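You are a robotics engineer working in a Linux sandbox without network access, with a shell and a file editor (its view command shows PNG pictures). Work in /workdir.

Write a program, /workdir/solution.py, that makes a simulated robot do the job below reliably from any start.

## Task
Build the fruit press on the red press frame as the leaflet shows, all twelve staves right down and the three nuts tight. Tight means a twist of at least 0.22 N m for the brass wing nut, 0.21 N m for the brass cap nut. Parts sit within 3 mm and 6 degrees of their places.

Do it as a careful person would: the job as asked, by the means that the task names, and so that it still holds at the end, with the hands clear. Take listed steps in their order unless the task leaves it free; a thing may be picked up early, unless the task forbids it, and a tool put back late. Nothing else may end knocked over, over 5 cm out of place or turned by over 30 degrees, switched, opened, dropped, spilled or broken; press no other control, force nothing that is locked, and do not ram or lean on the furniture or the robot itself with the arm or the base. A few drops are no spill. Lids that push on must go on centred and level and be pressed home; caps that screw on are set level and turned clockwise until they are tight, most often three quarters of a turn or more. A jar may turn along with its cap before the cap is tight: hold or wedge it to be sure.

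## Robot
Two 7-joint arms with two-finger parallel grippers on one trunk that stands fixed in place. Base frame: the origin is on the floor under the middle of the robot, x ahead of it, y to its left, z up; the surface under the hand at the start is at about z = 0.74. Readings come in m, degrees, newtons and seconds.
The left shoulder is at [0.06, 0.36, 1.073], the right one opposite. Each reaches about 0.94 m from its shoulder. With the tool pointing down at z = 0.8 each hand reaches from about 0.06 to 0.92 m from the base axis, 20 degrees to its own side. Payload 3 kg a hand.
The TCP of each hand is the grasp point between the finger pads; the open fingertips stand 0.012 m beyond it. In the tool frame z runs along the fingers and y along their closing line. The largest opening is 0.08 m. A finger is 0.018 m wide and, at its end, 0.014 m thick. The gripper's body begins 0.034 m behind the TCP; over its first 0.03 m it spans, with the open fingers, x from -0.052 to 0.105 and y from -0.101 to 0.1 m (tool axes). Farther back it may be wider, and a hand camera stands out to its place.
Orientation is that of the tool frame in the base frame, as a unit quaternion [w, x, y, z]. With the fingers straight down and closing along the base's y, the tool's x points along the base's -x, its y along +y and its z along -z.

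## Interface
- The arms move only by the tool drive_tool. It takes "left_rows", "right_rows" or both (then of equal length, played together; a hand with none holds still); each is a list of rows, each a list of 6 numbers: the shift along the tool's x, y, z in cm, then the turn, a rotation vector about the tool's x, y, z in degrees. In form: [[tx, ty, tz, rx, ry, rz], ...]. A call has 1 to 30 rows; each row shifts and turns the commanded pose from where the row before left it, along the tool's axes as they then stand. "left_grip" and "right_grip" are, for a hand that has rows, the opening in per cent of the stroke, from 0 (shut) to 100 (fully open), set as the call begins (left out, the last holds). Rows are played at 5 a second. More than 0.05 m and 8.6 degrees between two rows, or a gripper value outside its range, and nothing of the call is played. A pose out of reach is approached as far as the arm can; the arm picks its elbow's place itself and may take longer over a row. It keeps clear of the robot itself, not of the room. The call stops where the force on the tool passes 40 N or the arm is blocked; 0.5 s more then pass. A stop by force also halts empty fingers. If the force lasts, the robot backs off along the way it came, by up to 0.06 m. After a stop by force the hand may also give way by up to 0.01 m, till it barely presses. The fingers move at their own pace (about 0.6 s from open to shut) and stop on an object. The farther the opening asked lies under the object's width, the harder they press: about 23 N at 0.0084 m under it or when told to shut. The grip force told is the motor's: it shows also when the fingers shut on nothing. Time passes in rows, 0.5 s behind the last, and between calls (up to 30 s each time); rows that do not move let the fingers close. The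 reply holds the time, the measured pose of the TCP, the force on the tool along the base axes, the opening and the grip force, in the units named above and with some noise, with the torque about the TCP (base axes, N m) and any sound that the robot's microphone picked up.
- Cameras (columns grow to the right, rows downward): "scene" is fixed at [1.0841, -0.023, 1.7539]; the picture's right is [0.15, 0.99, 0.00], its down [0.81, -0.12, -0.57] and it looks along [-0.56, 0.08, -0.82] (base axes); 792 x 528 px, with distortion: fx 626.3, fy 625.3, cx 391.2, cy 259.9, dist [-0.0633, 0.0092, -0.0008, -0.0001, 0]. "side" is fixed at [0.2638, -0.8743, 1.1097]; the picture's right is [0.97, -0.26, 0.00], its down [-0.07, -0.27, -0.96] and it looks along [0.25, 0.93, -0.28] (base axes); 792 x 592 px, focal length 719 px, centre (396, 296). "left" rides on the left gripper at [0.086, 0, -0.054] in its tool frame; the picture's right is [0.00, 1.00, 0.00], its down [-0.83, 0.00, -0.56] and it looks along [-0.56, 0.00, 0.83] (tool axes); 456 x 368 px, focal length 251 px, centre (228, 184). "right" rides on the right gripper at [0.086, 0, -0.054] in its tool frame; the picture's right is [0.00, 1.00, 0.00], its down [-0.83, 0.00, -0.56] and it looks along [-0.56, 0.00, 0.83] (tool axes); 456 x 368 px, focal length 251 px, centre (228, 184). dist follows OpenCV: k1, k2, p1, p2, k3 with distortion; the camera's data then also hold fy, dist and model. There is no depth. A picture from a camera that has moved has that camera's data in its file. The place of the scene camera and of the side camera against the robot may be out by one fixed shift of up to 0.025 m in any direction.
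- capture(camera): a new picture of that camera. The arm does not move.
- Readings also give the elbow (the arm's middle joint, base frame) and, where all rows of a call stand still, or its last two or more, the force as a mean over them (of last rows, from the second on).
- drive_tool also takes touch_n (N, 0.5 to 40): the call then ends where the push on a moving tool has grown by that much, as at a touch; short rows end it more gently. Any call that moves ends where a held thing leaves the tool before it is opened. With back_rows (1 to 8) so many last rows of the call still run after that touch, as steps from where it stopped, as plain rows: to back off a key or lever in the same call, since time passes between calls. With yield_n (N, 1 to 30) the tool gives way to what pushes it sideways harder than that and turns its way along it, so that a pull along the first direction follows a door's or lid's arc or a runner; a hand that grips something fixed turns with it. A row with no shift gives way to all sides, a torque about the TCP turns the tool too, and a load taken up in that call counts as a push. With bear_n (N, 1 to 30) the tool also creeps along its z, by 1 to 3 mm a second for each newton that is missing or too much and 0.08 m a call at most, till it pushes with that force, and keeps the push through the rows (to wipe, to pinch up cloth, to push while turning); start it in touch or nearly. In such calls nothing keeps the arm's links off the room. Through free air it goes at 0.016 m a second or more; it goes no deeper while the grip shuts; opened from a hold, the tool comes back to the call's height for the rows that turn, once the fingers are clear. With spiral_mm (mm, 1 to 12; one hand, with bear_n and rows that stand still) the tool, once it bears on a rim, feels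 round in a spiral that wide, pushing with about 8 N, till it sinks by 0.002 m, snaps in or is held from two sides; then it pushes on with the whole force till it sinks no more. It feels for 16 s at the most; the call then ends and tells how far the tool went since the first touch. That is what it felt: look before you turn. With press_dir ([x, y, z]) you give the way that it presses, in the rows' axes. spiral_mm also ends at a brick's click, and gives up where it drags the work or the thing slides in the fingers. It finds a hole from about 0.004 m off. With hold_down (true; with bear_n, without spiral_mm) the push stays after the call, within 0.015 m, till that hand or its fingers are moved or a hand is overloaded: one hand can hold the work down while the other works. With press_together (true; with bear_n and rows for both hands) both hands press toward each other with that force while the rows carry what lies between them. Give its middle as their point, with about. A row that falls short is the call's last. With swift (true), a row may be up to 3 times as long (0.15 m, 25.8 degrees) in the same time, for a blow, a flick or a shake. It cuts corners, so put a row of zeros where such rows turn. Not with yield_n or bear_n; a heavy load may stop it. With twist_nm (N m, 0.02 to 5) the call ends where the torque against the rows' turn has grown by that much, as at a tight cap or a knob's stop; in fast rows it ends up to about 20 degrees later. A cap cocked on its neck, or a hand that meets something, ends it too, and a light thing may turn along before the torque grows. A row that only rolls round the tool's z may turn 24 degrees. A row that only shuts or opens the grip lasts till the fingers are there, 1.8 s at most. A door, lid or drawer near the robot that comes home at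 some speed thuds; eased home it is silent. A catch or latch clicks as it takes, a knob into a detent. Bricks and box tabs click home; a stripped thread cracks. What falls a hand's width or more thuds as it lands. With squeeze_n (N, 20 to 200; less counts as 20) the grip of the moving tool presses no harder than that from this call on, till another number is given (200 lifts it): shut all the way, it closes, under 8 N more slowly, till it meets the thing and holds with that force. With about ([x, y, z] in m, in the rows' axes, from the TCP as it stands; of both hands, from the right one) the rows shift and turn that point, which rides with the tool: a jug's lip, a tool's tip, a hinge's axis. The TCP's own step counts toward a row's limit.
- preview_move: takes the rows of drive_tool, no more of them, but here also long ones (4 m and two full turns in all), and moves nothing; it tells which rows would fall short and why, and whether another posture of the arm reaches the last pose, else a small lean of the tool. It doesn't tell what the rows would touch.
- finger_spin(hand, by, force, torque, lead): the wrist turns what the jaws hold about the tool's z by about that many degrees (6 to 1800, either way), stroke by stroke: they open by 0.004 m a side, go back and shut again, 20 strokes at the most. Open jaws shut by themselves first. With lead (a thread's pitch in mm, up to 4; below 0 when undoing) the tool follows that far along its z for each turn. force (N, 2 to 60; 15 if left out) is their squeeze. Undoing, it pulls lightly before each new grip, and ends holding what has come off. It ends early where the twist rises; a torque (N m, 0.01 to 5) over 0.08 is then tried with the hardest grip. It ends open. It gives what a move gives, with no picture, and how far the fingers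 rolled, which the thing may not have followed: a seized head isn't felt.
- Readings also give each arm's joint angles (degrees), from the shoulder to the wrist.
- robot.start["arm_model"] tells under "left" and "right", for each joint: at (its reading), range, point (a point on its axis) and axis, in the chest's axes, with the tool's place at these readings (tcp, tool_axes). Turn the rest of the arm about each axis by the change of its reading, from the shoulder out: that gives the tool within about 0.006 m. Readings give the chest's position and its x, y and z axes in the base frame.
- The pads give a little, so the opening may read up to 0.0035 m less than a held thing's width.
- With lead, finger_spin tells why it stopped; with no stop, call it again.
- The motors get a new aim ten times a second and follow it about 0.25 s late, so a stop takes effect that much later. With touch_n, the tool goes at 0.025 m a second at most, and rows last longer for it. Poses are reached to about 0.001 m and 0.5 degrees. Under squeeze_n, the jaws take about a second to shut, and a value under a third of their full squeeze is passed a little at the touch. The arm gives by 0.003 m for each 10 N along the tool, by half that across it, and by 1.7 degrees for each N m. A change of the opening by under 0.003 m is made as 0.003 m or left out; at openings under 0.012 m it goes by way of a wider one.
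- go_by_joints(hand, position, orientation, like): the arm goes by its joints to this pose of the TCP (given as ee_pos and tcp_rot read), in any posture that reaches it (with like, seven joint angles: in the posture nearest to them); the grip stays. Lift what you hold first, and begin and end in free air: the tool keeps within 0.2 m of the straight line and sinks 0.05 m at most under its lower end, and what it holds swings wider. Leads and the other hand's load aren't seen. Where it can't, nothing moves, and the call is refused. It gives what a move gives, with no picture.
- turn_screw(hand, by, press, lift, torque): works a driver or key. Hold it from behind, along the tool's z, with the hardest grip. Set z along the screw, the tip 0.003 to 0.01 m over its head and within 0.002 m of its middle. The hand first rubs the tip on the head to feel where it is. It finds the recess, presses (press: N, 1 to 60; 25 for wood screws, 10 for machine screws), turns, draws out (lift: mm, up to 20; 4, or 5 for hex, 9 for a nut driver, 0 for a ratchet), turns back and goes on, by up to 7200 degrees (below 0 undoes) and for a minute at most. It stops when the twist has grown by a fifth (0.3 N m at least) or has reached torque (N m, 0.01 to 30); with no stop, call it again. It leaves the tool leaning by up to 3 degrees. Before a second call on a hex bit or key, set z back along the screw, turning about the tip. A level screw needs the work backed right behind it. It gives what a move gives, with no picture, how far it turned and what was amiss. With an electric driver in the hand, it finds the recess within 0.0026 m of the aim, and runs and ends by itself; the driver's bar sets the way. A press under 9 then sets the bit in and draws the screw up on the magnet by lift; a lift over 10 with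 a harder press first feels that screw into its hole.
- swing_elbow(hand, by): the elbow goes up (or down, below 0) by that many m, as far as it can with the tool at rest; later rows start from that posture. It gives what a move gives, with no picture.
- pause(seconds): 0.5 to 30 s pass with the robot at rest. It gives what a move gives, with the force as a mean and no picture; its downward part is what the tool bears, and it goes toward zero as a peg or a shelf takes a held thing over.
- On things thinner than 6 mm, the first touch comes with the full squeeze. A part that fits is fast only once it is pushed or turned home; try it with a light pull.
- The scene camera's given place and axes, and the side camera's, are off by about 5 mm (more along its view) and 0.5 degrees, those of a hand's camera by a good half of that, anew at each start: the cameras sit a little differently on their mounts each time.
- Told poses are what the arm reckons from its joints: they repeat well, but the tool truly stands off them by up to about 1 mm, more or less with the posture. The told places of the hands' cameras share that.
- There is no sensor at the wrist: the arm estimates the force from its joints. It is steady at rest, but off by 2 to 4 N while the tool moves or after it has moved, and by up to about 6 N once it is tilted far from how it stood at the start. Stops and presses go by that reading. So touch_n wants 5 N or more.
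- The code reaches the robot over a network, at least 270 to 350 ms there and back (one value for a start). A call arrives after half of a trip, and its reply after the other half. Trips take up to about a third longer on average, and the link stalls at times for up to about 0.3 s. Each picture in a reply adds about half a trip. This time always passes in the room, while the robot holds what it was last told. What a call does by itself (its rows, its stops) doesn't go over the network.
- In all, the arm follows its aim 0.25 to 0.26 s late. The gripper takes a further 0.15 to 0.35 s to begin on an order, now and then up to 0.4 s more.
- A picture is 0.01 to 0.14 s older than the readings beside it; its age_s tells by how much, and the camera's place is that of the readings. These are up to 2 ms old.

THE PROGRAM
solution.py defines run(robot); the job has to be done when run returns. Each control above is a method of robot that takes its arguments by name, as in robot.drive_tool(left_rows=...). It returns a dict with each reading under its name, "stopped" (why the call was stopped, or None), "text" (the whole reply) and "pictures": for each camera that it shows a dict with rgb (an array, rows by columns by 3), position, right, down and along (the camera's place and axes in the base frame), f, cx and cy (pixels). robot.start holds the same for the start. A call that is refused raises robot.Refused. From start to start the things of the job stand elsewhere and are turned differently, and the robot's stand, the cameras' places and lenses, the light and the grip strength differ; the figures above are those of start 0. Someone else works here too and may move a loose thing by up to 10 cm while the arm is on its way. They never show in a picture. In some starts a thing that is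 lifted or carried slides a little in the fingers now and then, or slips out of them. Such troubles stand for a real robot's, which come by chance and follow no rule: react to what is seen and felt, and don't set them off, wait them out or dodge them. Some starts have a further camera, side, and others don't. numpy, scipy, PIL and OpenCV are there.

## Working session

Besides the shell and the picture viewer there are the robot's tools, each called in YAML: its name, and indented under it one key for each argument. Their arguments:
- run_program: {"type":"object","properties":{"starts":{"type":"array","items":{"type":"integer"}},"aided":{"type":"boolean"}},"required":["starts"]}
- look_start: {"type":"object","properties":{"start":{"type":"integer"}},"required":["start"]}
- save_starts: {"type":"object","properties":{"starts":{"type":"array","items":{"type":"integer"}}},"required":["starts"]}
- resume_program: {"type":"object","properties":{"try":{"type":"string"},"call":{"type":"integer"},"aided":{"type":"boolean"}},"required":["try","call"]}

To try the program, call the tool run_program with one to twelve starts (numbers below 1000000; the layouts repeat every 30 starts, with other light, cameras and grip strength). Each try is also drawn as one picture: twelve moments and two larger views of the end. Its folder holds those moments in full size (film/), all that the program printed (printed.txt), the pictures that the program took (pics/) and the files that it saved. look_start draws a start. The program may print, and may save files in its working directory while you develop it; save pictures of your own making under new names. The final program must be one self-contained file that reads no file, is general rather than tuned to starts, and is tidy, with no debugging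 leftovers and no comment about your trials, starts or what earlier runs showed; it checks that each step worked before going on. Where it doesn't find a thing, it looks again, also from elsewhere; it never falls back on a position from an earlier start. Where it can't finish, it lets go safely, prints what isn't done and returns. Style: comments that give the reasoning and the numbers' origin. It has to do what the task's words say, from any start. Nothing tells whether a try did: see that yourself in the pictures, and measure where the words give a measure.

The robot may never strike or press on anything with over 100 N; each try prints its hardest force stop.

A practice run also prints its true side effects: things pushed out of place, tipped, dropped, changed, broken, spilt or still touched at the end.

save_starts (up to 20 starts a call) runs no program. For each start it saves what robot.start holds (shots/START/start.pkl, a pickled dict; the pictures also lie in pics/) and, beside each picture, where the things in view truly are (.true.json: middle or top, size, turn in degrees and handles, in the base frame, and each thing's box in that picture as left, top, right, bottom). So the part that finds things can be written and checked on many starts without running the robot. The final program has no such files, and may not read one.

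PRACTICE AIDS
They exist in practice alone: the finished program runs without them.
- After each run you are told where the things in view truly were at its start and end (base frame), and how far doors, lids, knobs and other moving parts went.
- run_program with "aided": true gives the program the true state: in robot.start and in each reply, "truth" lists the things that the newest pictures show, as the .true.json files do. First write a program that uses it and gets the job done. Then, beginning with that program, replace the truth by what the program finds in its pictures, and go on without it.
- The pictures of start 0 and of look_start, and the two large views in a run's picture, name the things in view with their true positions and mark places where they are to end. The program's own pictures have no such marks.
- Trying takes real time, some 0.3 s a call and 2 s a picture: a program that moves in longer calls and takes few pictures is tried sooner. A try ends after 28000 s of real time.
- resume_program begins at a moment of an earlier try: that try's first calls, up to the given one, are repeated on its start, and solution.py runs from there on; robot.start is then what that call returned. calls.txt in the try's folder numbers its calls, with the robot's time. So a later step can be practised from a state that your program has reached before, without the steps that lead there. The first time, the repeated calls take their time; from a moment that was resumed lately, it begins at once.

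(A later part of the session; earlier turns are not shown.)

```bash
cd /workdir && sed -n 255,311p src/e_bench.py; cat src/h_press.py
```

```text
                   key=lambda seen: seen.rating - 0.03 * (seen is anyhow))

    def search(self, thing, views=()):
        """Finds a thing that is not where it was, however it lies: in the pictures at
        hand, round its last place, all over the table, then low in under the tray."""
        thing.state, last, middle = "lost", np.array([*thing.middle[:2], self.table]), place_of(self.frame.pose)
        if views and self.follow_up(thing, views, middle, 0.8):
            return
        high, low = ((0.42, 0, -25), (0.45, -50, 0), (0.42, -110, -15)), ((0.38, 0, 25), (0.38, -60, 25), (0.38, -120, 25))
        rounds = [(last, high)] + [(middle + (x, y, 0), high) for y in (0.15, 0.5, -0.15, -0.5) for x in (-0.12, 0.18)]
        rounds += [(middle + (0, y, 0), low) for y in (0.02, -0.02) if thing.kind not in ("cage", "head")]
        for place, stances in rounds:
            arm = self.arms[int(place[1] < middle[1])] if stances is low else self.arm_at(place)
            views = [view for stance in stances if (view := self.look_at(arm, place, *stance))]
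            if views and self.follow_up(thing, views, place, 0.35):
                return
        raise Stuck(f"the {thing.kind} was not found")

    def borne(self, seen):
        """Whether a sighting rests on something, as the parts pictured in the leaflet don't."""
        bearers = self.others(*self.all_of("leaflet"))
        return seen.skin[:, 2].min() < self.table + 0.02 or clearance(seen.skin, 0.0, bearers) < 0.012

    def follow_up(self, thing, views, place, reach):
        """Looks closely at the best few sightings of a lost thing, till one proves right."""
        others, wrong = self.others(thing), []
        for _ in range(3):
            rough = self.guess(thing.kind, views, others + wrong, place, reach)
            say('guess', thing.kind, (rough.middle - place_of(self.frame.pose)) / MM, f'tilt {tilt_of(rough.pose):.0f} {rough.edges:.2f}/{rough.colour:.2f}')  #DEV
            if rough.rating < 0.33 or rough.colour < 0.15:
                break
            self.adopt(thing, rough)
            try:
                close = self.look_closely(thing) + best_views(thing, views, others)[:1]
            finally:
                thing.state = "lost"
            seen = max(self.guess(thing.kind, close, others, rough.middle, 0.04 + thing.radius),
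                       sighting(thing.kind, rough.pose, best_views(rough, close, others), others, FREE),
                       key=lambda candidate: candidate.rating)
            say('close', len(close), (seen.middle - place_of(self.frame.pose)) / MM, f'tilt {tilt_of(seen.pose):.0f} {seen.edges:.2f}/{seen.colour:.2f}')  #DEV
            if seen.convincing and seen.colour > 0.3 and self.borne(seen):
                self.adopt(thing, seen)
                return True
            wrong.append(rough)
        return False

    def review(self):
        """Checks where all loose things are, as one may have fallen or been knocked or moved."""
        views = [view for arm in self.arms for view in self.look_round(arm)]
        for thing in self.things:
            if (thing.state == "loose" and sum(view.share(thing, self.others(thing)) for view in views) > 0.6
                    and not self.spot(thing, views, 0)):
                thing.state = "lost"
        for thing in sorted(self.things, key=lambda thing: -thing.radius):
            if thing.state == "lost":
                with contextlib.suppress(Stuck):
                    self.search(thing, views)


# --------------------------------------------------------------------------
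# The leaflet's steps.
# --------------------------------------------------------------------------

# All three threads have a lead of 1.25 mm, and a nut takes hold 7.7 mm over its seat.
LEAD, NUT_RISE = 1.25 * MM / 360, 7.7 * MM
SEATING = NUT_RISE / LEAD       # degrees from there to the seat
TIGHT = {"wing nut": 0.22, "cap nut": 0.21}
TWIST_NOISE = 0.085             # N m: the arm's estimate scatters by this from move to move
# A weak grip slips round the smooth cap nut at about the mark. Under that twist the nut
# creeps on, 0.4 degrees a second for each N m, and holds 0.025 N m more for each degree:
# so it gains a hundredth in each step, as a step lasts a good second.
CREEP = 0.01


class Press(Hands):
    def build(self):
        if not self.attempt(self.survey):
            return
        self.give_seats()
        for later, kinds in ((("cage", "stave"), ("cage", "stave")),
                             (("head",), ("head", "collar", "wing nut", "handle", "cap nut"))):
            self.attempt(self.clear_away, later)
            for kind in kinds:
                # A part that can't be got at now may be once its like are out of the way.
                waiting, step = self.all_of(kind), self.screw_on if kind in TIGHT else self.put_in
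                while waiting:
                    left = [thing for thing in waiting if not self.attempt(step, thing)]
                    if left == waiting:
                        return
                    waiting = left

    def attempt(self, step, *arguments):
        """Does a step, and tells whether it got done. After trouble it lets
        go, looks round and begins the step anew, unless it is stuck again."""
        patience = 8
        while patience > 0:
            try:
                step(*arguments)
                save(self)  #DEV
                return True
            except Trouble as trouble:
                print(f"Trouble: {trouble}.")
                say('TROUBLE', str(trouble)[:200])  #DEV
                save(self)  #DEV
                patience -= 4 if isinstance(trouble, Stuck) else 1
            self.missed += self.trying
            self.trying = []
            with contextlib.suppress(Trouble):
                self.let_go()
            with contextlib.suppress(Trouble):
                if self.frame:
                    self.review()
            save(self)  #DEV
        return False

    def give_seats(self):
        """Like parts share out their seats so that the ways are short, and within one arm's reach."""
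        def way(start, end):
            stretch = min(max(arm.stretch(start), arm.stretch(end)) for arm in self.arms)
            return norm(end - start) ** 2 + 100 * max(0.0, stretch - REACH + 0.05) ** 2

        for kind, part in PARTS.items():
            things, seats = self.all_of(kind), [self.frame.pose @ seat for seat in part.seats]
            ways = [[way(thing.middle, place_of(seat)) for seat in seats] for thing in things]
            for k, seat in zip(*optimize.linear_sum_assignment(ways)):
                things[k].seat = seats[seat]

    def clear_away(self, kinds):
        """Sets out the small parts that will be hard to get at once these kinds are built in."""
        for thing in [thing for kind in SMALL for thing in self.all_of(kind, "loose")]:
            for _ in range(4):
                later = self.effort(thing, [Thing(other.kind, other.seat) if other.kind in kinds else other
                                            for other in self.others(thing)])
                plan = later > DEAR and self.effort(thing, self.others(thing)) < later - 0.2 and self.plan_setting_out(thing)
                say('clear?', thing.kind, f'later {later:.2f}', plan and round(plan.first, 2))  #DEV
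                if not plan:
                    break
                self.set_out(thing, plan)

    def inspect(self, arm, thing, poses, state):
        """Looks whether a thing that was let go is at one of the poses, within the
        3 mm that the job allows; if not, it counts as lost."""
        view, others = arm.look(), self.others(thing)
        seen = match_edges(thing.kind, [view], others, poses, 0.004, 2)
        off = norm(place_of(seen.pose) - place_of(poses[0]))
        say('inspect', thing.kind, mmdeg(inv(poses[0]) @ seen.pose), f'e{seen.edges:.2f} c{seen.colour:.2f}')  #DEV
        if not seen.convincing or off > 0.003:
            thing.state = "lost"
            raise Trouble(f"the {thing.kind} is not in its place")
        thing.pose, thing.state = flat(*place_of(poses[0]), yaw_of(seen.pose)), state

    def fell_in(self, thing):
        """Whether a part turns out to be in a free seat of its kind; if so, it keeps that one."""
        for other in self.all_of(thing.kind, "loose"):
            off = inv(other.seat) @ thing.pose
            if norm(place_of(off)) < 0.003 and tilt_of(off) < 5 and abs(wrap(yaw_of(off), PARTS[thing.kind].period)) < 8:
                thing.seat, other.seat, thing.state = other.seat, thing.seat, "built in"
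                return True
        return False

    def put_in(self, thing):
        if thing.state == "lost":
            self.search(thing)
        if self.fell_in(thing):
            return
        plan = self.take(thing)
        self.fit_in(plan.arm, plan.goal)
        self.release(plan.arm)
        self.inspect(plan.arm, thing, [plan.goal], "built in")

    # ---- the nuts

    def screw_on(self, nut):
        if nut.state == "lost":
            self.search(nut)
        if nut.arm and norm(place_of(nut.pose) - place_of(self.nut_pose(nut, 0))) < 0.005:
            nut.state = "started"
        if nut.state == "loose":
            self.start_nut(nut)
        self.tighten(nut)

    def start_nut(self, nut):
        """Sets a nut on its stud and turns it under light pressure till it holds."""
        plan = self.take(nut)
        arm, goal = plan.arm, plan.goal
        for _ in range(3):
            # The wrist winds back beforehand, so that the first stroke is a long one.
            self.travel(arm, lifted(goal @ inv(arm.hold), PARTS[nut.kind].entry * MM + 0.025))
            goal = goal @ turn(Z * -arm.roll(10 - arm.roll_room(-1)))
            seat = self.fit_in(arm, goal, NUT_RISE)
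            turned = arm.roll(min(235.0, arm.roll_room()), 8.5, bear_n=5)
            nut.seat, nut.arm, nut.turned, nut.twists = seat, arm, turned, []
            # A light pull: a nut that has taken hold keeps the hand from rising. The
            # first 5 mm or so only take back the arm's give under the pressure.
            low = arm.pose[2, 3]
            arm.slide(0.013 * Z, 0.001, touch_n=7)
            risen = arm.pose[2, 3] - low
            say('started', nut.kind, f'turned {turned:.0f} z {(low - seat[2, 3] + arm.hold[2, 3] * -1) / MM:.2f} risen {risen / MM:.2f}', arm.force, arm.stopped)  #DEV
            if risen < 0.004:
                nut.state = "started"
                self.release(arm, 0.02)
                return
        raise Trouble(f"the {nut.kind} does not take its thread")

    def nut_pose(self, nut, yaw):
        return flat(*place_of(nut.seat), yaw) @ shift(z=max(0.0, NUT_RISE - nut.turned * LEAD))

    def grip_nut(self, arm, nut):
        """Shuts the fingers on a nut, with the TCP put back on the stud's axis first."""
        grip = PARTS[nut.kind].grips[0]
        nut.pose = self.nut_pose(nut, yaw_of(arm.pose @ FINGERS_DOWN))
        from_above = arm.pose[2, 3] > nut.pose[2, 3] + 0.03
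        arm.follow(between(arm.pose, nut.pose @ grip.pose, 0.005), touch_n=TOUCH if from_above else None)
        arm.set_grip(0.0)
        if not grip.fits(arm.gap):
            raise Trouble(f"the {nut.kind} could not be gripped on its stud")

    def tighten(self, nut):
        """Runs a nut down in long strokes, then in short steps till the twist is
        surely over what is asked."""
        arm, grip = nut.arm, PARTS[nut.kind].grips[0]
        period, wide = (180, 0.056) if nut.kind == "wing nut" else (36, 0.04)
        self.travel(arm, lifted(self.nut_pose(nut, yaw_of(arm.pose @ FINGERS_DOWN)) @ grip.pose, HOVER), wide)
        yaws = yaw_of(arm.pose @ FINGERS_DOWN) + np.arange(-period / 2, period / 2, 9)
        self.inspect(arm, nut, [self.nut_pose(nut, yaw) for yaw in yaws], "started")
        arm.roll(-wrap(yaw_of(nut.pose) - yaw_of(arm.pose @ FINGERS_DOWN), period))
        self.grip_nut(arm, nut)
        while (twist := self.final_twist(nut)) is None:
            if len(nut.twists) > 400:
                raise Trouble(f"the {nut.kind} does not get tight")
            if arm.roll_room() < 10:
                arm.set_grip(wide)
                arm.roll(-(arm.roll_room(-1) // period) * period, 24.0)
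                self.grip_nut(arm, nut)
            far = SEATING - 220 - nut.turned
            early = bool(nut.twists) and nut.twists[-1][1] > 0.45
            if far < 10 or early:
                nut.turned += arm.roll(6.0, rest=0)
            else:
                nut.turned += arm.roll(min(far, arm.roll_room()), twist_nm=0.6)
            nut.twists.append((nut.turned, arm.torque[2]))
            say(f'turn {nut.turned:.0f} T {arm.torque[2]:.2f} F', arm.force, arm.gap, arm.stopped)  #DEV
            if abs(nut.turned - SEATING + 220) < 5: save(self)  #DEV
        self.release(arm, 0.012)
        yaws = yaw_of(arm.pose @ FINGERS_DOWN) + np.arange(-period / 2, period / 2, 9)
        self.inspect(arm, nut, [self.nut_pose(nut, yaw) for yaw in yaws], "built in")
        print(f"The {nut.kind} took {twist:.2f} N m and turned {nut.turned:.0f} degrees.")

    def final_twist(self, nut):
        """The mean of the last readings of the twist, less those of the nut running free. It is
        None until that, less three times its scatter and with the creep, makes 1.4 times the mark."""
        free = [twist for turned, twist in nut.twists[:-1] if turned < SEATING - 80]
        if len(free) < 3:
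            return None
        counts = np.arange(1, len(nut.twists) + 1)
        means = np.cumsum([twist for _, twist in nut.twists[::-1]]) / counts - np.mean(free)
        sure = (means - 3 * TWIST_NOISE * np.sqrt(1 / counts + 1 / len(free))) * (1 + CREEP * counts)
        return means[sure.argmax()] if sure.max() > 1.4 * TIGHT[nut.kind] else None


def run(robot):
    press = Press(robot)
    press = begin(robot, Press)  #DEV
    press.build()
    for arm in press.arms:
        with contextlib.suppress(Trouble):
            press.park(arm)
    left = [thing.kind for thing in press.things if thing.state not in ("fixed", "built in")]
    if left or len(press.all_of("cap nut", "built in")) < 1:
        print("Not done:", ", ".join(left) or "the whole press")
    else:
        print("The press is built.")
```

```bash
cd /workdir && sed -n 1,205p src/g_hands.py
```

```text
# --------------------------------------------------------------------------
# Taking a part up, setting it down and fitting it in.
# --------------------------------------------------------------------------

DEAR = 1.0      # a grip of this price comes within 3 mm of something, or near a joint's end
SWIVELS = (0, 25, -25, 50, -50)


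@dataclasses.dataclass
class Plan:
    arm: Arm
    grip: Grip
    goal: np.ndarray
    first: float        # the price of taking the part
    total: float        # and of putting it at its goal as well


class Hands(Bench):
    def __init__(self, robot):
        super().__init__(robot)
        self.trying = []        # the tool's pose in the grip that is being tried
        self.missed = []        # and in those that ended in trouble

    # ---- planning

    def price(self, arm, pose, gap, things, back=Z, out=None, swivel=0.0):
        """What a pose of the hand costs, come to along back and from high above, and left by
        the shift out: 0 if it is easy, 1 or so near a joint's end or an obstacle, or infinite."""
        skin = apply(pose, np.vstack([arm.skin, finger_skin(round(gap, 3))]))
        # A few of the hand's points rule most poses out at little cost.
        if pose[2, 2] > -0.45 or skin[:, 2].min() < self.table - MM or any(
                clearance(skin[::every], 0.0, things, MM) < 0.5 * MM for every in (11, 1)):
            return np.inf
        start = arm.natural(pose, swivel)
        if start is None:
            return np.inf
        across = ramp(arm.sign * (self.frame.pose[1, 3] - pose[1, 3]), 0.05, 0.35)
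        tried = sum(norm(place_of(pose) - place_of(other)) < 0.02 and norm(rotvec_of(inv(pose) @ other)) < 20
                    for other in self.missed)
        price = 0.6 * (across + tried) + (0.2 * abs(start[6] - arm.limits[6].mean()) + 0.4 * abs(start[4])) / 180
        # Each way is traced up to the height at which a stave passes over the posts.
        room, slack = 0.008, arm.slack(start)
        highs = np.arange(0.04, max(0.05, self.table + 0.33 - pose[2, 3]), 0.04)
        for way in [HOVER * back] + ([] if out is None else [out]):
            joints = start
            for move in [*np.linspace(0 * way, way, int(norm(way) / 0.015) + 2), *(way + high * Z for high in highs)]:
                station = shift(*move) @ pose
                joints = arm.solve(station, joints, 8)
                slack = min(slack, arm.slack(joints) + 4)
                if slack < 6:
                    return np.inf
                room = clearance(*arm.balls(station, joints, gap, False), [*things, arm.berth], room)
                if room < 0.5 * MM:
                    return np.inf
        # The arm takes up its posture on the way to the hover, so that must have one too.
        if arm.natural(shift(*HOVER * back) @ pose, swivel) is None:
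            return np.inf
        return float(price + ramp(slack, 25, 6) + 2 * ramp(room, 0.008, 0.0) ** 2)

    def passes(self, thing, things, *ways, give=MM):
        """Whether a thing can be shifted by these ways in turn without running into the others."""
        skin = thing.skin
        least = min(clearance(skin, 0.0, things, 2 * MM), 2 * MM) - give
        for way in ways:
            if clearance(np.vstack(np.linspace(skin, skin + way, int(norm(way) / 0.005) + 2)), 0.0, things, 2 * MM) < least:
                return False
            skin = skin + way
        return True

    def ways_out(self, thing, things):
        """The shortest few shifts that free a part, if it can't be lifted straight up."""
        if thing.kind == "stave" and tilt_of(thing.pose) < 40:      # it stands, or leans in a slot
            return [0.04 * thing.pose[:3, 2]] * (tilt_of(thing.pose) > 3)
        if self.passes(thing, things, 0.2 * Z):
            return []
        ways = (way for far in (10, 20, 40, 70, 100) for rise in (3, far) for way in ring(far, rise) * MM)
        return list(itertools.islice((way for way in ways if self.passes(thing, things, way, 0.2 * Z)), 3))

    def reaches(self, thing, grips, things):
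        """Yields (price, arm, grip) for the grips that an arm can get to, the cheap ones
        first. Dear grips are only worked out when the cheaper ones are used up."""
        waiting = []
        for grip in sorted(grips, key=lambda grip: grip.price):
            while waiting and waiting[0][0] < grip.price + 0.3:
                yield waiting.pop(0)
            tool = thing.pose @ grip.pose
            for arm in self.arms:
                price = grip.price + self.price(arm, tool, grip.opening, things, grip.back(tool), grip.out, grip.swivel)
                if price < np.inf:
                    waiting.append((price + 0.15 * (arm is not self.active), arm, grip))
            waiting.sort(key=lambda pick: pick[0])
        yield from waiting

    def picks(self, thing, grips, things):
        """The same for taking a thing up. Failing a way out it is just pulled, and may work itself free."""
        if ways := self.ways_out(thing, things):
            grips = ([dataclasses.replace(grip, out=way) for grip in grips for way in ways]
                     + [dataclasses.replace(grip, price=grip.price + 2 * DEAR) for grip in grips])
        grips = [dataclasses.replace(grip, swivel=swivel, price=grip.price + bool(swivel) * (0.6 + abs(swivel) / 150))
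                 for grip in grips for swivel in SWIVELS]
        return self.reaches(thing, grips, things)

    def effort(self, thing, things):
        """The price of taking a thing from among these things, in whatever way."""
        return next(self.picks(thing, all_grips(thing), things), [np.inf])[0]

    def plan(self, thing, grips, goals_for):
        """A cheap choice of arm, grip and goal, or None. goals_for(grip) gives poses with their prices."""
        things, known, best = self.others(thing), {}, None
        for first, arm, grip in self.picks(thing, grips, things):
            if (best and (first > best.total or len(known) > 120)) or len(known) > 1500:
                break
            for goal, extra in goals_for(grip):
                tool = goal @ grip.pose
                key = arm.side, grip.slant, tuple(np.round(tool, 3).ravel())
                if key not in known:
                    out = HOVER * Z if grip.slant else None
                    known[key] = self.price(arm, tool, grip.width + 0.01, things, grip.back(tool), out)
                if first + known[key] + extra < (best.total if best else np.inf):
                    best = Plan(arm, grip, goal, first, first + known[key] + extra)
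        return best

    def free_spots(self, thing):
        """Bare places beyond the racks, two on each side, from which an arm can take
        the thing to its seat. The table's edge is 0.25 m before the frame."""
        able = [arm for arm in self.arms if arm.stretch(place_of(thing.seat)) < REACH]
        radius, spots = thing.radius, []
        for side in (1, -1):
            rated = []
            for x, y in itertools.product(np.arange(-0.17, 0.14, 0.05), (0.33, 0.38, 0.43, 0.48, 0.53)):
                place = apply(self.frame.pose, (x, side * y, 0))
                room = clearance(np.array([place + 0.005 * Z]), 0.0, self.others(thing), radius + 0.09)
                # An arm is most at ease 0.45 m from its shoulder.
                strain = min((abs(arm.stretch(place) - 0.45) for arm in able), default=1.0)
                if (room > radius + 0.01 and x - radius > -0.22 and strain < REACH - 0.47
                        and (norm(place - thing.middle) > 0.06 or not thing.upright)):
                    rated.append((0.3 * strain - room + 0.1 * y + 0.5 * max(0.0, -0.1 - x), place))
            spots += [place for _, place in sorted(rated, key=lambda item: item[0])[:2]]
        return spots

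    def plan_setting_out(self, thing):
        """A plan that puts a part on a bare place, where it is easily taken again,
        and swings it toward upright on the way."""
        spots, others = self.free_spots(thing), self.others(thing)
        now = 0.8 * (not thing.upright) + (tilt_of(thing.pose) > 115)
        grips = []
        for grip in all_grips(thing):
            # A rough grip makes an unsure swing, and mere moves, one after another, lead nowhere.
            left = landing(thing.kind, inv(grip.pose))[0]
            doubt = 0.3 * grip.rough if left < now else 0.7 * thing.moves
            grips.append(dataclasses.replace(grip, price=grip.price + left + doubt))

        @functools.cache
        def next_swing(k, heading):
            """A part put on its side is taken again by a hand that leans over its top."""
            if thing.kind == "wing nut":
                tool = flat(*spots[k], heading + 90) @ WING_NUT_LYING @ RAISING_GRIPS[1].pose
            else:
                tool = hand_pose(spots[k] + 0.04 * Z, heading, -48)
            return min(2.0, *(self.price(arm, tool, 0.054, others) for arm in self.arms))

        def goals_for(grip):
            left, pose = landing(thing.kind, inv(grip.pose))
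            for k, yaw in itertools.product(range(len(spots)), range(0, 360, 45)):
                goal = flat(*spots[k], yaw) @ pose
                heading = 15 * round(np.degrees(np.arctan2(goal[1, 2], goal[0, 2])) / 15)
                yield goal, (left >= 0.8 and next_swing(k, heading)) + 0.3 * norm(spots[k] - thing.middle)

        return self.plan(thing, grips, goals_for)

    def ways_to_room(self, thing):
        """Shifts along the table that give a part more room overhead, each with what it gains."""
        things, ways = self.others(thing), []

        def room(way):
            over = thing.middle + way + np.outer((0.0, 0.04, 0.08, 0.14, 0.2), Z)
            return np.mean([clearance(point[None], 0.0, things, 0.13) for point in over])

        for along in ring(0.02, 0, 24):
            free = itertools.takewhile(lambda way: (thing.middle + way)[0] > self.frame.pose[0, 3] - 0.19
                                       and self.passes(thing, things, way, give=4 * MM), np.outer(range(1, 8), along))
            gains = [(room(way) - room(0 * way) - 0.07 * norm(way), way) for way in free]
            ways += [(gain, way) for gain, way in gains if 0.004 < gain >= max(gains, key=lambda item: item[0])[0]
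                     or 0.004 < gain and abs(norm(way) - 0.04) < MM]
        return ways

    def plan_dragging(self, thing):
        """A plan that slides a part along under the shut fingers' tips, to where it has more room."""
        things, ways = self.others(thing), self.ways_to_room(thing)
        stances = (grip for *_, grip in self.reaches(thing, fingertips_on(thing), things))
        grips = [dataclasses.replace(grip, price=grip.price + 3 - 40 * gain, out=way)
                 for grip in itertools.islice(stances, 16) for gain, way in ways]
        for price, arm, grip in self.reaches(thing, grips, things):
            return Plan(arm, grip, shift(*grip.out) @ thing.pose, price, price)
        return None

    def plan_raking(self, thing, rake):
        """A plan that gets the handle behind a part, then the shift by which it leaves there
        and the push that it gives; or None. It comes in and leaves along its own arm."""
        things, picks, best = self.others(thing, rake), {}, None
        for hold in RAKE_GRIPS:
            grips = [dataclasses.replace(hold, pose=turn(Z * about) @ hold.pose) for about in range(0, 360, 90)]
            for first, arm, grip in self.reaches(rake, grips, self.others(rake)):
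```

```bash
cd /workdir && cat runs/039_start116/printed.txt; sed -n '625,650p' runs/039_start116/calls.txt | cut -c1-260
```

```text
Trouble: the wing nut slipped out of the left hand.
The wing nut took 0.52 N m and turned 2218 degrees.
The wing nut took 0.50 N m and turned 2218 degrees.
Trouble: the handle slipped out of the left hand.
Trouble: the right hand was stopped on its way: stopped in row 22 (right hand): the force on the tool passed its limit at 51 N (the readings are from after the stop); the commanded pose is now the measured one.
Trouble: the right hand fell short of its goal.
Trouble: the right hand was stopped on its way: stopped in row 21 (right hand): the force on the tool passed its limit at 49 N (the readings are from after the stop); the commanded pose is now the measured one.
Trouble: the handle could not be gripped.
Trouble: the handle could not be gripped.
Trouble: the handle could not be got ready.
Trouble: no hand can take the handle to its seat.
Not done: handle, cap nut
625 1379.8 s drive_tool
626 1381.8 s drive_tool
627 1382.1 s capture
628 1387.5 s drive_tool
629 1389.9 s drive_tool
630 1390.2 s capture
631 1392.0 s drive_tool
632 1394.7 s drive_tool
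633 1396.7 s drive_tool
634 1398.1 s drive_tool
635 1403.8 s drive_tool
636 1404.1 s capture
637 1406.5 s drive_tool
638 1408.7 s drive_tool
639 1410.7 s drive_tool
640 1414.0 s drive_tool
641 1414.3 s capture
642 1417.7 s drive_tool
643 1418.0 s capture
644 1420.8 s drive_tool
645 1421.1 s capture
646 1423.9 s drive_tool
647 1424.2 s capture
648 1428.6 s drive_tool
649 1430.0 s swing_elbow
650 1431.5 s go_by_joints
```

```bash
cd /workdir && cat src/c_vision.py
```

```text
# --------------------------------------------------------------------------
# Seeing. Colour tells roughly where a part is; the edges of its model, fitted
# to those of the picture, then give its pose to a fraction of a pixel.
# --------------------------------------------------------------------------

def ramp(value, start, full):
    return np.clip((value - start) / (full - start), 0.0, 1.0)


class View:
    """A picture of a hand's camera, with the tool's pose at that moment."""

    def __init__(self, picture, arm):
        self.arm, self.tool, self.gap = arm, arm.pose.copy(), arm.gap
        self.fingers = finger_shape(round(arm.gap, 4))
        self.image = cv2.GaussianBlur(picture["rgb"].astype(np.float32), (0, 0), 0.6)
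        # Pixel centres lie half a pixel off the corner-based cx and cy.
        self.lens = np.array([[picture["f"], 0, picture["cx"] - 0.5],
                              [0, picture["f"], picture["cy"] - 0.5], [0, 0, 1]])

    @property
    def camera(self):
        return self.tool @ self.arm.mount

    def pixels(self, points):
        """Where points of the camera's frame fall in the picture."""
        return points[..., :2] / np.maximum(points[..., 2:], 0.005) * self.lens[0, 0] + self.lens[:2, 2]

    def shows(self, points):
        rows, columns = self.image.shape[:2]
        spots = self.pixels(points)
        return (points[:, 2] > 0.02) & (spots > 4).all(axis=1) & (spots < (columns - 5, rows - 5)).all(axis=1)

    def blockers(self, things):
        """The fingers and the things, as shapes with poses in the camera's frame."""
        return [(self.fingers, inv(self.arm.mount))] + [
            (thing.shape, inv(self.camera) @ thing.pose) for thing in things]

    def open_to(self, points, blockers):
        """Which points of the camera's frame the picture shows unhidden."""
        seen = self.shows(points)
        for shape, pose in blockers:
            if seen.any():
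                local = inv(pose)
                seen[seen] = ~shape.hides(apply(local, points[seen]), place_of(local))
        return seen

    def share(self, thing, others):
        """The share of a thing that is in the picture and that nothing else hides."""
        return self.open_to(apply(inv(self.camera), thing.skin), self.blockers(others)).mean()

    def edges(self, shape, pose, blockers):
        """The visible edge points of a shape at a pose in the camera's frame,
        with their edges' directions."""
        points, tangents = shape.edges_from(place_of(inv(pose)))
        seen = self.open_to(apply(pose, points), [(shape, pose), *blockers])
        return points[seen], tangents[seen]

    def across(self, points, tangents):
        """Pixels of edge points of the camera's frame, and the normals there."""
        spots = self.pixels(points)
        along = self.pixels(points + tangents * 1e-4) - spots
        along /= np.linalg.norm(along, axis=-1, keepdims=True) + 1e-12
        return spots, along[..., ::-1] * (1, -1)

    def search(self, spots, normals, reach):
        """Along each normal: the offset of the best step in colour, and its size."""
        offsets = np.arange(-reach - 1, reach + 1.01, 0.5)
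        line = spots[:, None] + offsets[:, None] * normals[:, None]
        along = (normals[:, ::-1] * (1, -1))[:, None]
        profile = sum(cv2.remap(self.image, (line + k * along).astype(np.float32), None,
                                cv2.INTER_CUBIC, borderMode=cv2.BORDER_REPLICATE)
                      for k in (-1, 0, 1)) / 3
        slope = np.linalg.norm(profile[:, 2:] - profile[:, :-2], axis=2)
        before, here, after = slope[:, :-2], slope[:, 1:-1], slope[:, 2:]
        peak = (here >= before) & (here > after) & (here > 3.0)
        offset = offsets[2:-2] + peak * 0.25 * (before - after) / np.minimum(before - 2 * here + after, -1e-6)
        merit = peak * np.sqrt(here) * np.exp(-0.5 * (offset / (0.6 * reach)) ** 2)
        best = np.arange(len(spots)), merit.argmax(axis=1)
        return offset[best], here[best] * peak[best]

    def grain(self):
        """The direction of the colour steps at each pixel, as a doubled angle so
        that dark-to-light and light-to-dark agree. Steps under 5 levels fade."""
        right, down = (cv2.Sobel(self.image, cv2.CV_32F, *order) / 8 for order in ((1, 0), (0, 1)))
        xx, yy, xy = (product.sum(axis=2) for product in (right * right, down * down, right * down))
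        return cv2.GaussianBlur(np.dstack([xx - yy, 2 * xy]) / (xx + yy + 25.0)[..., None], (0, 0), 0.8)

    def scan(self, shape, pose, offsets, blockers):
        """How well a shape's edges agree with the picture's when it is moved by
        each of the offsets, all in the camera's frame: a sum, and of how many."""
        points, tangents = self.edges(shape, pose, blockers)
        if len(points) == 0:
            return np.zeros(len(offsets)), 0
        keep = slice(None, None, len(points) // 160 + 1)
        points, tangents = apply(pose, points[keep]), tangents[keep] @ pose[:3, :3].T
        nx, ny = self.across(points, tangents)[1].T
        found = cv2.remap(self.grain, self.pixels(points + offsets[:, None]).astype(np.float32), None,
                          cv2.INTER_LINEAR)
        return found[..., 0] @ (nx * nx - ny * ny) + found[..., 1] @ (2 * nx * ny), len(points)

    def cover(self, blockers, margin=3):
        """A mask of the pixels that these shapes take up."""
        mask = np.zeros(self.image.shape[:2], np.uint8)
        for shape, pose in blockers:
            for _, _, corners in shape.solids:
                corners = apply(pose, corners)
                if corners[:, 2].max() > 0.02:
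                    spots = np.round(self.pixels(corners)).astype(np.int32)
                    cv2.fillConvexPoly(mask, cv2.convexHull(spots), 1)
        return cv2.dilate(mask, np.ones((margin, margin), np.uint8)) > 0

    def tints(self):
        """How much each pixel looks like each material, from 0 to 1. Exposure and
        cast differ, so the colours are taken against the grey table's: as log
        ratios the paint is 0.7 redder, brass 0.7 and beech 0.3 yellower, steel
        0.5 lighter and the black parts 0.6 or more darker."""
        logs = np.log(self.image + 6.0)
        logs = np.dstack([logs.mean(axis=2), logs[..., 0] - logs[..., 1], logs[..., 1] - logs[..., 2]])
        plain = (np.abs(logs[..., 1:]) < 0.2).all(axis=2) & ~self.cover(self.blockers([]))
        light, red, yellow = np.moveaxis(logs - np.median(logs[plain | ~plain.any()], axis=0), 2, 0)
        paint, brass = ramp(red, 0.35, 0.55), ramp(yellow, 0.42, 0.58)
        unyellow = 1 - ramp(yellow, 0.14, 0.26)
        return {"red": paint, "brass": brass * (1 - paint) * ramp(red, 0.0, 0.08),
                "wood": ramp(yellow, 0.12, 0.22) * (1 - brass) * (1 - paint),
                "black": ramp(-light - np.maximum(red, 0), 0.15, 0.5) * unyellow,
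                "white": ramp(light, 0.1, 0.35) * (1 - ramp(red, 0.12, 0.25)) * unyellow}

    def render(self, blockers, colours, window=np.s_[:, :]):
        """The depth of the shapes at each pixel of a window, and for each of the colours
        whether the shapes could show it there."""
        rows, columns = np.indices(self.image.shape[:2], np.float32)[(..., *window)]
        rays = np.dstack([columns, rows, np.ones_like(rows)]) @ np.float32(np.linalg.inv(self.lens).T)
        depth, shown = np.full(rows.shape, 2.0, np.float32), np.zeros((*rows.shape, len(colours)), np.uint8)
        for shape, pose in blockers:
            for (normals, offsets, corners), colour in zip(shape.solids, shape.colours):
                corners = apply(pose, corners)
                spots, ahead = self.pixels(corners) - (columns[0, 0], rows[0, 0]), corners[:, 2] > 0.01
                (left, top), (right, bottom) = np.maximum([spots.min(axis=0), spots.max(axis=0) + 2], 0).astype(int)
                box = np.s_[top:bottom, left:right] if ahead.all() else np.s_[:, :]
                if ahead.any() and depth[box].size:
                    normals = normals @ pose[:3, :3].T
                    rate = np.moveaxis(rays[box] @ np.float32(normals.T) + 1e-9, 2, 0)
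                    far = np.float32(offsets + normals @ pose[:3, 3])[:, None, None] / rate
                    enter = np.where(rate < 0, far, 0).max(axis=0)
                    hit = (enter < np.where(rate > 0, far, 2).min(axis=0)) & (enter < depth[box])
                    depth[box][hit], shown[box][hit] = enter[hit], [other in colour for other in colours]
        return depth, shown

    def clues(self, shape, others, window=np.s_[:, :]):
        """For each pixel: the depth of the other things, how much it has one of a shape's
        colours, and how much of that the other things, 2 pixels wider, don't account for."""
        colours = sorted({colour.split()[0] for colour in shape.colours})
        depth, shown = self.render(self.blockers(others), colours, window)
        tints = np.dstack([self.tints[colour][window] for colour in colours])
        shown = cv2.dilate(shown, np.ones((5, 5), np.uint8)).reshape(tints.shape)
        return depth, tints.max(axis=2), (tints * (1 - shown)).max(axis=2)

    def overlap(self, thing, others):
        """How well the pixels of a thing's colour, on it and round it, make up its outline:
        those that do, and all that count. Where the others have that colour too, few do."""
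        own = self.blockers([thing])[1:]
        around = cv2.dilate(self.cover(own, 1).astype(np.uint8), np.ones((9, 9), np.uint8))
        if not around.any():
            return np.zeros(2)
        window = ndimage.find_objects(around)[0]
        depth, tint, new = self.clues(thing.shape, others, window)
        own = self.render(own, [], window)[0] < np.minimum(depth + 2 * MM, 1.9)
        return np.array([new[own].sum(), (new * around[window]).sum() + (1 - 0.9 * tint - 0.1 * new)[own].sum()])

    def from_above(self, image, corner, step, size):
        """An image of this view, resampled over a level grid of the base frame."""
        pose = inv(self.camera)
        plane = self.lens @ np.column_stack([pose[:3, 0] * step, pose[:3, 1] * step, apply(pose, corner)])
        return cv2.warpPerspective(image, plane, size, flags=cv2.WARP_INVERSE_MAP | cv2.INTER_LINEAR)


class Fit:
    """Fits models' edges to pictures.

    sights: (view, shape, pose_of, blockers) each, where pose_of(x) is the
    shape's pose in the camera's frame. spreads: how far each number of x (mm or
    degrees) may be expected off 0. reaches: the search's width in each round."""

    def __init__(self, sights, spreads, reaches=(5, 3, 2, 1.5)):
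        self.x = np.zeros(len(spreads))
        prior = np.diag(1.0 / np.asarray(spreads, float) ** 2)
        self.match, self.count = 0.0, 0
        for reach in reaches:
            parts = [self.measure(*sight, reach) for sight in sights]
            parts = [part for part in parts if part is not None]
            if not parts:
                return
            miss, slopes, trust = (np.concatenate(column) for column in zip(*parts))
            step = np.zeros(len(self.x))
            for _ in range(8):
                # Cauchy weights; an edge point is good to about half a pixel.
                weight = 4 * trust / (1 + ((miss - slopes @ step) / (0.25 * reach)) ** 2)
                normal = (slopes.T * weight) @ slopes + prior
                step = np.linalg.solve(normal, (slopes.T * weight) @ miss - prior @ self.x)
            self.x = self.x + step
        self.match = float(np.mean(trust / (1 + ((miss - slopes @ step) / 0.7) ** 4)))
        self.count = len(miss)

    def measure(self, view, shape, pose_of, blockers, reach):
        pose = pose_of(self.x)
        points, tangents = view.edges(shape, pose, blockers)
        if len(points) == 0:
            return None
        points = apply(pose, points)
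        spots, normals = view.across(points, tangents @ pose[:3, :3].T)
        miss, size = view.search(spots, normals, reach)
        # How each point's pixel goes along its normal as the point moves.
        pull = np.column_stack([normals, -np.sum(normals * points[:, :2], axis=1) / points[:, 2]])
        pull *= view.lens[0, 0] / points[:, 2:]
        back = inv(pose)
        changes = np.array([pose_of(self.x + 1e-3 * basis) @ back - np.eye(4) for basis in np.eye(len(self.x))])
        lever = pull[:, :, None] * np.column_stack([points, np.ones(len(points))])[:, None]
        slopes = lever.reshape(-1, 12) @ changes[:, :3].reshape(-1, 12).T / 1e-3
        return miss, slopes, np.minimum(size / 12.0, 1.0)


def lattice(*reaches, step):
    """Offsets out to the given reach along each axis."""
    axes = [np.arange(-round(reach / step), round(reach / step) + 1) * step for reach in reaches]
    return np.stack(np.meshgrid(*axes, indexing="ij"), axis=-1).reshape(-1, len(axes))


def calibrate_on_pads(view):
    """Finds where a camera sits on its hand from the open fingers' pads."""
    pads, pose = pad_shape(view.gap), inv(NOMINAL_MOUNT)
    offsets = lattice(7 * MM, 7 * MM, 15 * MM, step=0.6 * MM)
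    rough = NOMINAL_MOUNT @ shift(*-offsets[view.scan(pads, pose, offsets, [])[0].argmax()])
    fit = Fit([(view, pads, lambda x: inv(rough @ at_mm(*x)), [])], [2.0] * 3, (3, 2, 1.5))
    view.arm.mount = rough @ at_mm(*fit.x)
    return fit.match


def ring(radius, z, count=12, start=0.0):
    return np.column_stack([polygon(radius, count, start), np.full(count, z)])


def spread_out(xs, ys, z):
    return np.array([(x, y, z) for x in xs for y in ys], float)


@dataclasses.dataclass
class Looks:
    """How to spot a kind of part: points (mm) that have its colour and points
    just outside it, the steps of the search, and the ways it may rest. Each
    rest is a pose on the table and the turn after which it looks the same."""
    colour: str
    inside: np.ndarray
    outside: np.ndarray
    step: float
    yaws: range
    rests: tuple
    yaw_step: float = 4.0


UPRIGHT = np.eye(4)
# On its side a wing nut rests on its hub, and can roll 17 degrees onto either wing.
WING_NUT_LYING = at_mm(y=12.0, z=HUB_RADIUS) @ turn(X * 90)
COLLAR_ON_RIM = at_mm(y=COLLAR_TOP / 2, z=11.5) @ turn(X * 90)
STAVE_LYING = at_mm(x=-STAVE_LENGTH / 2, z=5.0) @ turn(Y * 90)
STAVE_ON_EDGE = at_mm(z=8.0) @ STAVE_LYING @ turn(Z * 90)
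CROSS = np.vstack([ring(radius, 10, 4) for radius in (10, 25, 38, 50)])
LOOKS = {
    "frame": Looks("red", np.vstack([ring(50, 45, 6), ring(98, 55)]), ring(116, 55, 12, 15), 5, range(1),
                   ((UPRIGHT, 360),), 2.0),
    "leaflet": Looks("white", np.vstack([spread_out([0.58 * z], range(-195, 196, 65), z) for z in (15, 70)]),
                     np.vstack([spread_out([-15], range(-195, 196, 65), 0),
                                *(spread_out([0.58 * z], both(235), z) for z in (10, 40, 70))]),
                     8, range(-20, 21, 4), ((UPRIGHT, 360),), 1.0),
    "cage": Looks("black", np.vstack([ring(66, 82), ring(66, 8)]),
                  np.vstack([ring(95, 88), ring(90, 0), ring(20, 44, 4)]), 6, range(1), ((UPRIGHT, 180),), 2.5),
    "head": Looks("red", spread_out(range(-132, 133, 24), both(7), BAR_TOP),
                  np.vstack([spread_out((-120, -60, 60, 120), both(27), BAR_TOP),
                             spread_out(both(152), (-7, 0, 7), BAR_TOP)]), 5, range(0, 180, 4), ((UPRIGHT, 180),), 1.0),
    "stave": Looks("wood", spread_out(range(-52, 53, 13), both(7), 10),
                   np.vstack([spread_out((-45, 0, 45), both(24), 5), spread_out(both(70), both(7), 5)]),
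                   4, range(0, 180, 8), ((STAVE_LYING, 180), (STAVE_ON_EDGE, 180)), 2.0),
    "collar": Looks("white", ring(8, 8), np.vstack([ring(18, 4, 8), ring(0, 8, 3)]), 2, range(1), ((UPRIGHT, 1),)),
    "wing nut": Looks("brass", np.vstack([ring(6, 12, 6), ring(12, 12, 8)]), ring(30, 8, 8), 3, range(1),
                      (*((WING_NUT_LYING @ turn(Z * roll), 360) for roll in (0, -17, 17)), (UPRIGHT, 180)), 10.0),
    "handle": Looks("black", CROSS, np.vstack([ring(radius, 6, 4, 45) for radius in (35, 50)] + [ring(72, 6, 4)]),
                    3, range(0, 90, 7), ((UPRIGHT, 90),), 2.0),
    "cap nut": Looks("brass", np.vstack([ring(4, 22, 4), ring(10, 20, 8)]), ring(24, 12, 8), 3, range(1),
                     ((UPRIGHT, 36),), 9.0),
}


def spot_by_colour(kind, views, others, middle, reach, count):
    """The likeliest places of a part within reach of middle, as upright poses."""
    looks = LOOKS[kind]
    step = looks.step * MM
    corner, cells = middle - (reach, reach, 0), int(2 * reach / step) + 1
    rim = int(np.hypot(*looks.outside[:, :2].T).max() / looks.step) + 2
    tints = [(view.tints[looks.colour] * ~view.cover(view.blockers(others))).astype(np.float32) for view in views]

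    @functools.cache
    def level(z):
        return sum(view.from_above(tint, corner + (-rim * step, -rim * step, z), step, (cells + 2 * rim,) * 2)
                   for view, tint in zip(views, tints))

    def share(points):
        starts = np.round(points[:, :2] / step).astype(int) + rim
        return sum(level(z)[y:y + cells, x:x + cells] for (x, y), z in zip(starts, points[:, 2])) / len(points)

    scores = np.array([share(apply(turn(Z * yaw), looks.inside * MM)) - share(apply(turn(Z * yaw), looks.outside * MM))
                       for yaw in looks.yaws])
    best = scores.max(axis=0)
    peaks = np.argwhere((best == ndimage.maximum_filter(best, 9)) & (best > 0.15))
    peaks = sorted(peaks, key=lambda cell: -best[tuple(cell)])[:count]
    return [flat(*(corner + (column * step, line * step, 0)), looks.yaws[scores[:, line, column].argmax()])
            for line, column in peaks]


LEVEL, FREE = (5, 5, 0.3, 0.1, 0.1, 6), (5, 5, 5, 8, 8, 8)


def refine(thing, views, others, spreads):
    """Fits a thing's pose to pictures; the spreads are along and about the base's axes."""
    start, middle = thing.pose, shift(*thing.middle)

    def pose_of(x):
        return middle @ nudge(x) @ inv(middle) @ start

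    fit = Fit([(view, thing.shape, lambda x, back=inv(view.camera): back @ pose_of(x), view.blockers(others))
               for view in views], spreads, (3, 2, 1.5))
    thing.pose, thing.edges = pose_of(fit.x), fit.match * fit.count / (fit.count + 10)


def by_its_lugs(cage, views, others):
    """But for its lugs the cage looks much the same every 30 degrees, and upside down.
    Gives the pose in which their edges agree clearly best with the pictures."""
    poses = [pose @ turn(Z * yaw) for pose in (cage.pose, cage.upended()) for yaw in range(0, 180, 30)]
    offsets, scores = lattice(MM, MM, 0, step=MM), []
    for pose in poses:
        hiding = [*others, Thing("cage", pose)]
        scans = [view.scan(SHAPES["lugs"], inv(view.camera) @ pose, offsets, view.blockers(hiding)) for view in views]
        scores.append(sum(total.max() for total, _ in scans) / (sum(count for _, count in scans) + 30))
    return poses[np.argmax(scores)] if max(scores) > scores[0] + 0.08 else cage.pose


def sighting(kind, pose, views, others, spreads=LEVEL):
    """A part fitted to pictures from a pose near by, rated from 0 to 1 by its edges and its colour."""
    thing = Thing(kind, pose)
    refine(thing, views, others, spreads)
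    if kind == "cage":
        thing.pose = by_its_lugs(thing, views, others)
        refine(thing, views, others, spreads)
    shared, joined = sum(view.overlap(thing, others) for view in views)
    thing.colour = shared / (joined + 1)
    return thing


def match_edges(kind, views, others, poses, reach, keep=3):
    """Tries poses, each shifted level by up to reach, and fits the best few. Gives
    the best as a Thing, rated from 0 to 1 by its edges and by its colour."""
    if Thing(kind, poses[0]).on_its_rim:
        seen = match_edges("crown", views, others, [Thing(kind, pose).levelled() for pose in poses], reach, keep)
        seen.kind, seen.shape = kind, SHAPES[kind]
        return seen
    nearest = min(norm(place_of(view.camera) - place_of(poses[0])) for view in views)
    level = lattice(reach, reach, 0, step=max(nearest / views[0].lens[0, 0], reach / 12))
    blockers = [view.blockers(others) for view in views]
    tried = []
    for pose in poses:
        scans = [view.scan(SHAPES[kind], inv(view.camera) @ pose, level @ view.camera[:3, :3], hide)
                 for view, hide in zip(views, blockers)]
        score = sum(total for total, _ in scans) / (sum(count for _, count in scans) + 10)
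        tried.append((score.max(), shift(*level[score.argmax()]) @ pose))
    found = []
    scores = [-1.0] + [score for score, _ in tried] + [-1.0]
    peaks = [item for item, before, after in zip(tried, scores, scores[2:]) if item[0] >= max(before, after)]
    for _, pose in sorted(peaks, key=lambda item: -item[0])[:keep]:
        found.append(sighting(kind, pose, views, others))
    return max(found, key=lambda thing: thing.rating)


def best_views(thing, views, others):
    return sorted(views, key=lambda view: -view.share(thing, others) / norm(place_of(view.camera) - thing.middle))[:3]


def recognise(thing, views, others, reach=0.01):
    """A thing as the pictures show it, within reach and 8 degrees of its pose."""
    middle = shift(*thing.middle)
    poses = [middle @ turn(Z * yaw) @ inv(middle) @ thing.pose @ turn(Z * roll)
             for roll in ((0, -17, 17) if thing.on_its_side else (0,)) for yaw in (-8, -4, 0, 4, 8)]
    return match_edges(thing.kind, best_views(thing, views, others), others, poses, reach, 2)


def find(kind, views, others, middle, reach, count=3):
    """Candidates for a part lying on the table round middle, the best first."""
    looks, found = LOOKS[kind], []
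    for spot in spot_by_colour(kind, views, others, middle, reach, count):
        showing = best_views(Thing(kind, spot), views, others)
        poses = []
        for rest, period in looks.rests:
            span = period if len(looks.yaws) == 1 else 2 * looks.yaws.step
            poses += [spot @ turn(Z * yaw) @ rest for yaw in np.arange(-span / 2, span / 2, looks.yaw_step)]
        found.append(match_edges(kind, showing, others, poses, (looks.step + 5) * MM, 6 if kind == "cage" else 3))
    return sorted(found, key=lambda thing: -thing.rating)


class Swarm:
    """Many guesses at the pose of a part that may lie anyhow. Each keeps the best of a
    few random steps, first by colour alone, then by the edges too; the worst die out."""

    def __init__(self, kind, views, others, table):
        self.shape, self.views, self.table = SHAPES[kind], views, table
        # The racks' shaded slots look like brass, but only a stave goes into them.
        self.racks = [other for other in others if other.kind == "rack" and kind != "stave"]
        self.dice = np.random.default_rng(0)
        self.centre = self.shape.filling().mean(axis=0)
        self.filling = np.float32(self.shape.filling() - self.centre)
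        self.maps = []
        for view in views:
            depth, tint, new = view.clues(self.shape, others)
            self.maps.append(np.dstack([depth, new + tint - 1, view.grain]).astype(np.float32))
        self.turns, self.places = np.zeros((0, 3, 3)), np.zeros((0, 3))

    def read(self, points, turns, places):
        """For each view: the points of each guess in the camera's frame, the turns that take
        them there, whether they are in the picture, and the map's values where they show."""
        for view, clues in zip(self.views, self.maps):
            back = inv(view.camera)
            into = np.float32(back[:3, :3] @ turns).transpose(0, 2, 1)
            local = points @ into + np.float32(apply(back, places))[:, None]
            found = cv2.remap(clues, view.pixels(local).astype(np.float32), None, cv2.INTER_LINEAR)
            yield local, into, found[..., 0] > 0, found[..., 1:] * (local[..., 2:] < found[..., :1] + 2 * MM)

    def score(self, turns, places, by_edges):
        """The unexplained colour that each guess covers, less the other colours, as a mean over
        the views and two blank ones. A low guess is likelier, but none can be in the table or a rack."""
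        total, count, slim = 0.0, 2.0, np.linalg.inv(np.cov(self.filling.T))
        for local, into, inside, found in self.read(self.filling, turns, places):
            sight = np.einsum("nij,nj->ni", into, local[:, 0] / np.linalg.norm(local[:, 0], axis=1, keepdims=True))
            outline = np.sqrt(3 * np.sum(sight @ slim * sight, axis=1) / np.trace(slim))
            total, count = total + outline * found[..., 0].mean(axis=1), count + inside.mean(axis=1)
        keep = slice(None, None, len(self.shape.points) // 120 + 1)
        points, tangents = np.float32(self.shape.points[keep] - self.centre), np.float32(self.shape.tangents[keep])
        for local, into, _, found in self.read(points, turns, places) if by_edges else ():
            along = tangents @ into
            x, y = (along[..., k] * local[..., 2] - local[..., k] * along[..., 2] for k in (0, 1))
            total += 2 * np.mean((found[..., 1] * (y * y - x * x) - found[..., 2] * 2 * x * y) / (x * x + y * y + 1e-12), axis=1)
        heights = places[:, 2] - self.table
        *half, top = SHAPES["rack"].bounds()[1]
        floor = sum(top * np.all(np.abs(apply(inv(rack.pose), places)[:, :2]) < half, axis=1) for rack in self.racks)
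        sunk = np.maximum(0, floor - heights - (turns[:, 2] @ points.T).min(axis=1))
        return total / count - heights - sunk / (30 * MM)

    def seed(self, middle, reach):
        """Guesses round the points, on the rays of unexplained pixels, that the views agree on best."""
        points = [middle]
        for view, clues in zip(self.views, self.maps):
            spots = np.argwhere(clues[..., 1] > 0.3)[:, ::-1]
            if len(spots):
                spots = self.dice.choice(spots, 30000 // len(self.views))
                rays = np.column_stack([spots, np.ones(len(spots))]) @ (view.camera[:3, :3] @ np.linalg.inv(view.lens)).T
                heights = self.table + 0.26 * self.dice.random(len(spots)) ** 2
                points.append(place_of(view.camera) + rays * ((heights - view.camera[2, 3]) / rays[:, 2])[:, None])
        points = np.vstack(points)
        points = points[np.linalg.norm((points - middle)[:, :2], axis=1) < reach]
        readings = list(self.read(np.zeros((1, 3), np.float32), np.tile(np.eye(3), (len(points), 1, 1)), points))
        scores = sum(found[:, 0, 0] for *_, found in readings) / (2 + sum(inside[:, 0] for _, _, inside, _ in readings))
        # One point from each 4 mm cell, so that a large patch doesn't crowd out the rest.
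        points = points[np.argsort(-scores)][:max(1, np.sum(scores > 0.15))]
        points = points[np.sort(np.unique(np.round(points / (4 * MM)), axis=0, return_index=True)[1])][:3000]
        self.turns = Rotation.from_quat(self.dice.normal(size=(20000, 4))).as_matrix()
        anchors = self.dice.choice(self.filling, len(self.turns))
        self.places = self.dice.choice(points, len(self.turns)) - np.einsum("nij,nj->ni", self.turns, anchors)

    def climb(self, count, steps, by_edges):
        """Keeps the best count guesses, and tries each size of step (mm, at the part's rim) six times."""
        scores = self.score(self.turns, self.places, by_edges)
        best = np.argsort(-scores)[:count]
        turns, places, scores = self.turns[best], self.places[best], scores[best]
        radii = np.sqrt(np.sum(self.filling ** 2) / len(self.filling) - np.mean(self.filling ** 2, axis=0))
        for step in np.repeat(steps, 6) * MM:
            noise = self.dice.normal(size=(2, count, 3)) * step * (self.dice.random((2, count, 3)) < 0.5)
            new_turns = turns @ Rotation.from_rotvec(noise[0] / radii).as_matrix()
            new_places = places + np.einsum("nij,nj->ni", turns, noise[1])
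            new_scores = self.score(new_turns, new_places, by_edges)
            better = new_scores > scores
            turns[better], places[better], scores[better] = new_turns[better], new_places[better], new_scores[better]
        best = np.argsort(-scores)
        self.turns, self.places = turns[best], places[best]

    def leaders(self, count):
        """The best few poses that differ."""
        poses = []
        for matrix, place in zip(self.turns, self.places):
            pose = from_axes(*matrix.T, place) @ shift(*-self.centre)
            if all(norm(rotvec_of(inv(other) @ pose)) > 10 or norm(place_of(other) - place_of(pose)) > 0.005 for other in poses):
                poses.append(pose)
        return poses[:count]


def locate(kind, views, others, middle, reach):
    """The likeliest pose of a part that may lie anyhow within reach of middle, which is on the table."""
    swarm = Swarm(kind, views, others, middle[2])
    swarm.seed(middle, reach)
    size = np.sqrt(np.mean(swarm.filling ** 2)) / (10 * MM)
    swarm.climb(1500, np.array([5, 4, 3]) * size, False)
    swarm.climb(600, np.array([3, 2, 1.5, 1]) * size, False)
    swarm.climb(400, (3, 2, 1.5, 1), True)
    swarm.climb(100, (2, 1.5, 1, 0.7, 0.5), True)
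    poses = swarm.leaders(5)
    if kind == "cap nut":   # its outline is much the same either way up
        poses += [Thing(kind, pose).upended() for pose in poses]
    found = [sighting(kind, pose, best_views(Thing(kind, pose), views, others), others, FREE) for pose in poses]
    if kind == "collar":
        rims = [flat(*swarm.places[0, :2], middle[2], yaw) @ COLLAR_ON_RIM for yaw in range(0, 180, 10)]
        found.append(match_edges(kind, best_views(found[0], views, others), others, rims, 0.01))
    return max(found, key=lambda thing: thing.rating)
```

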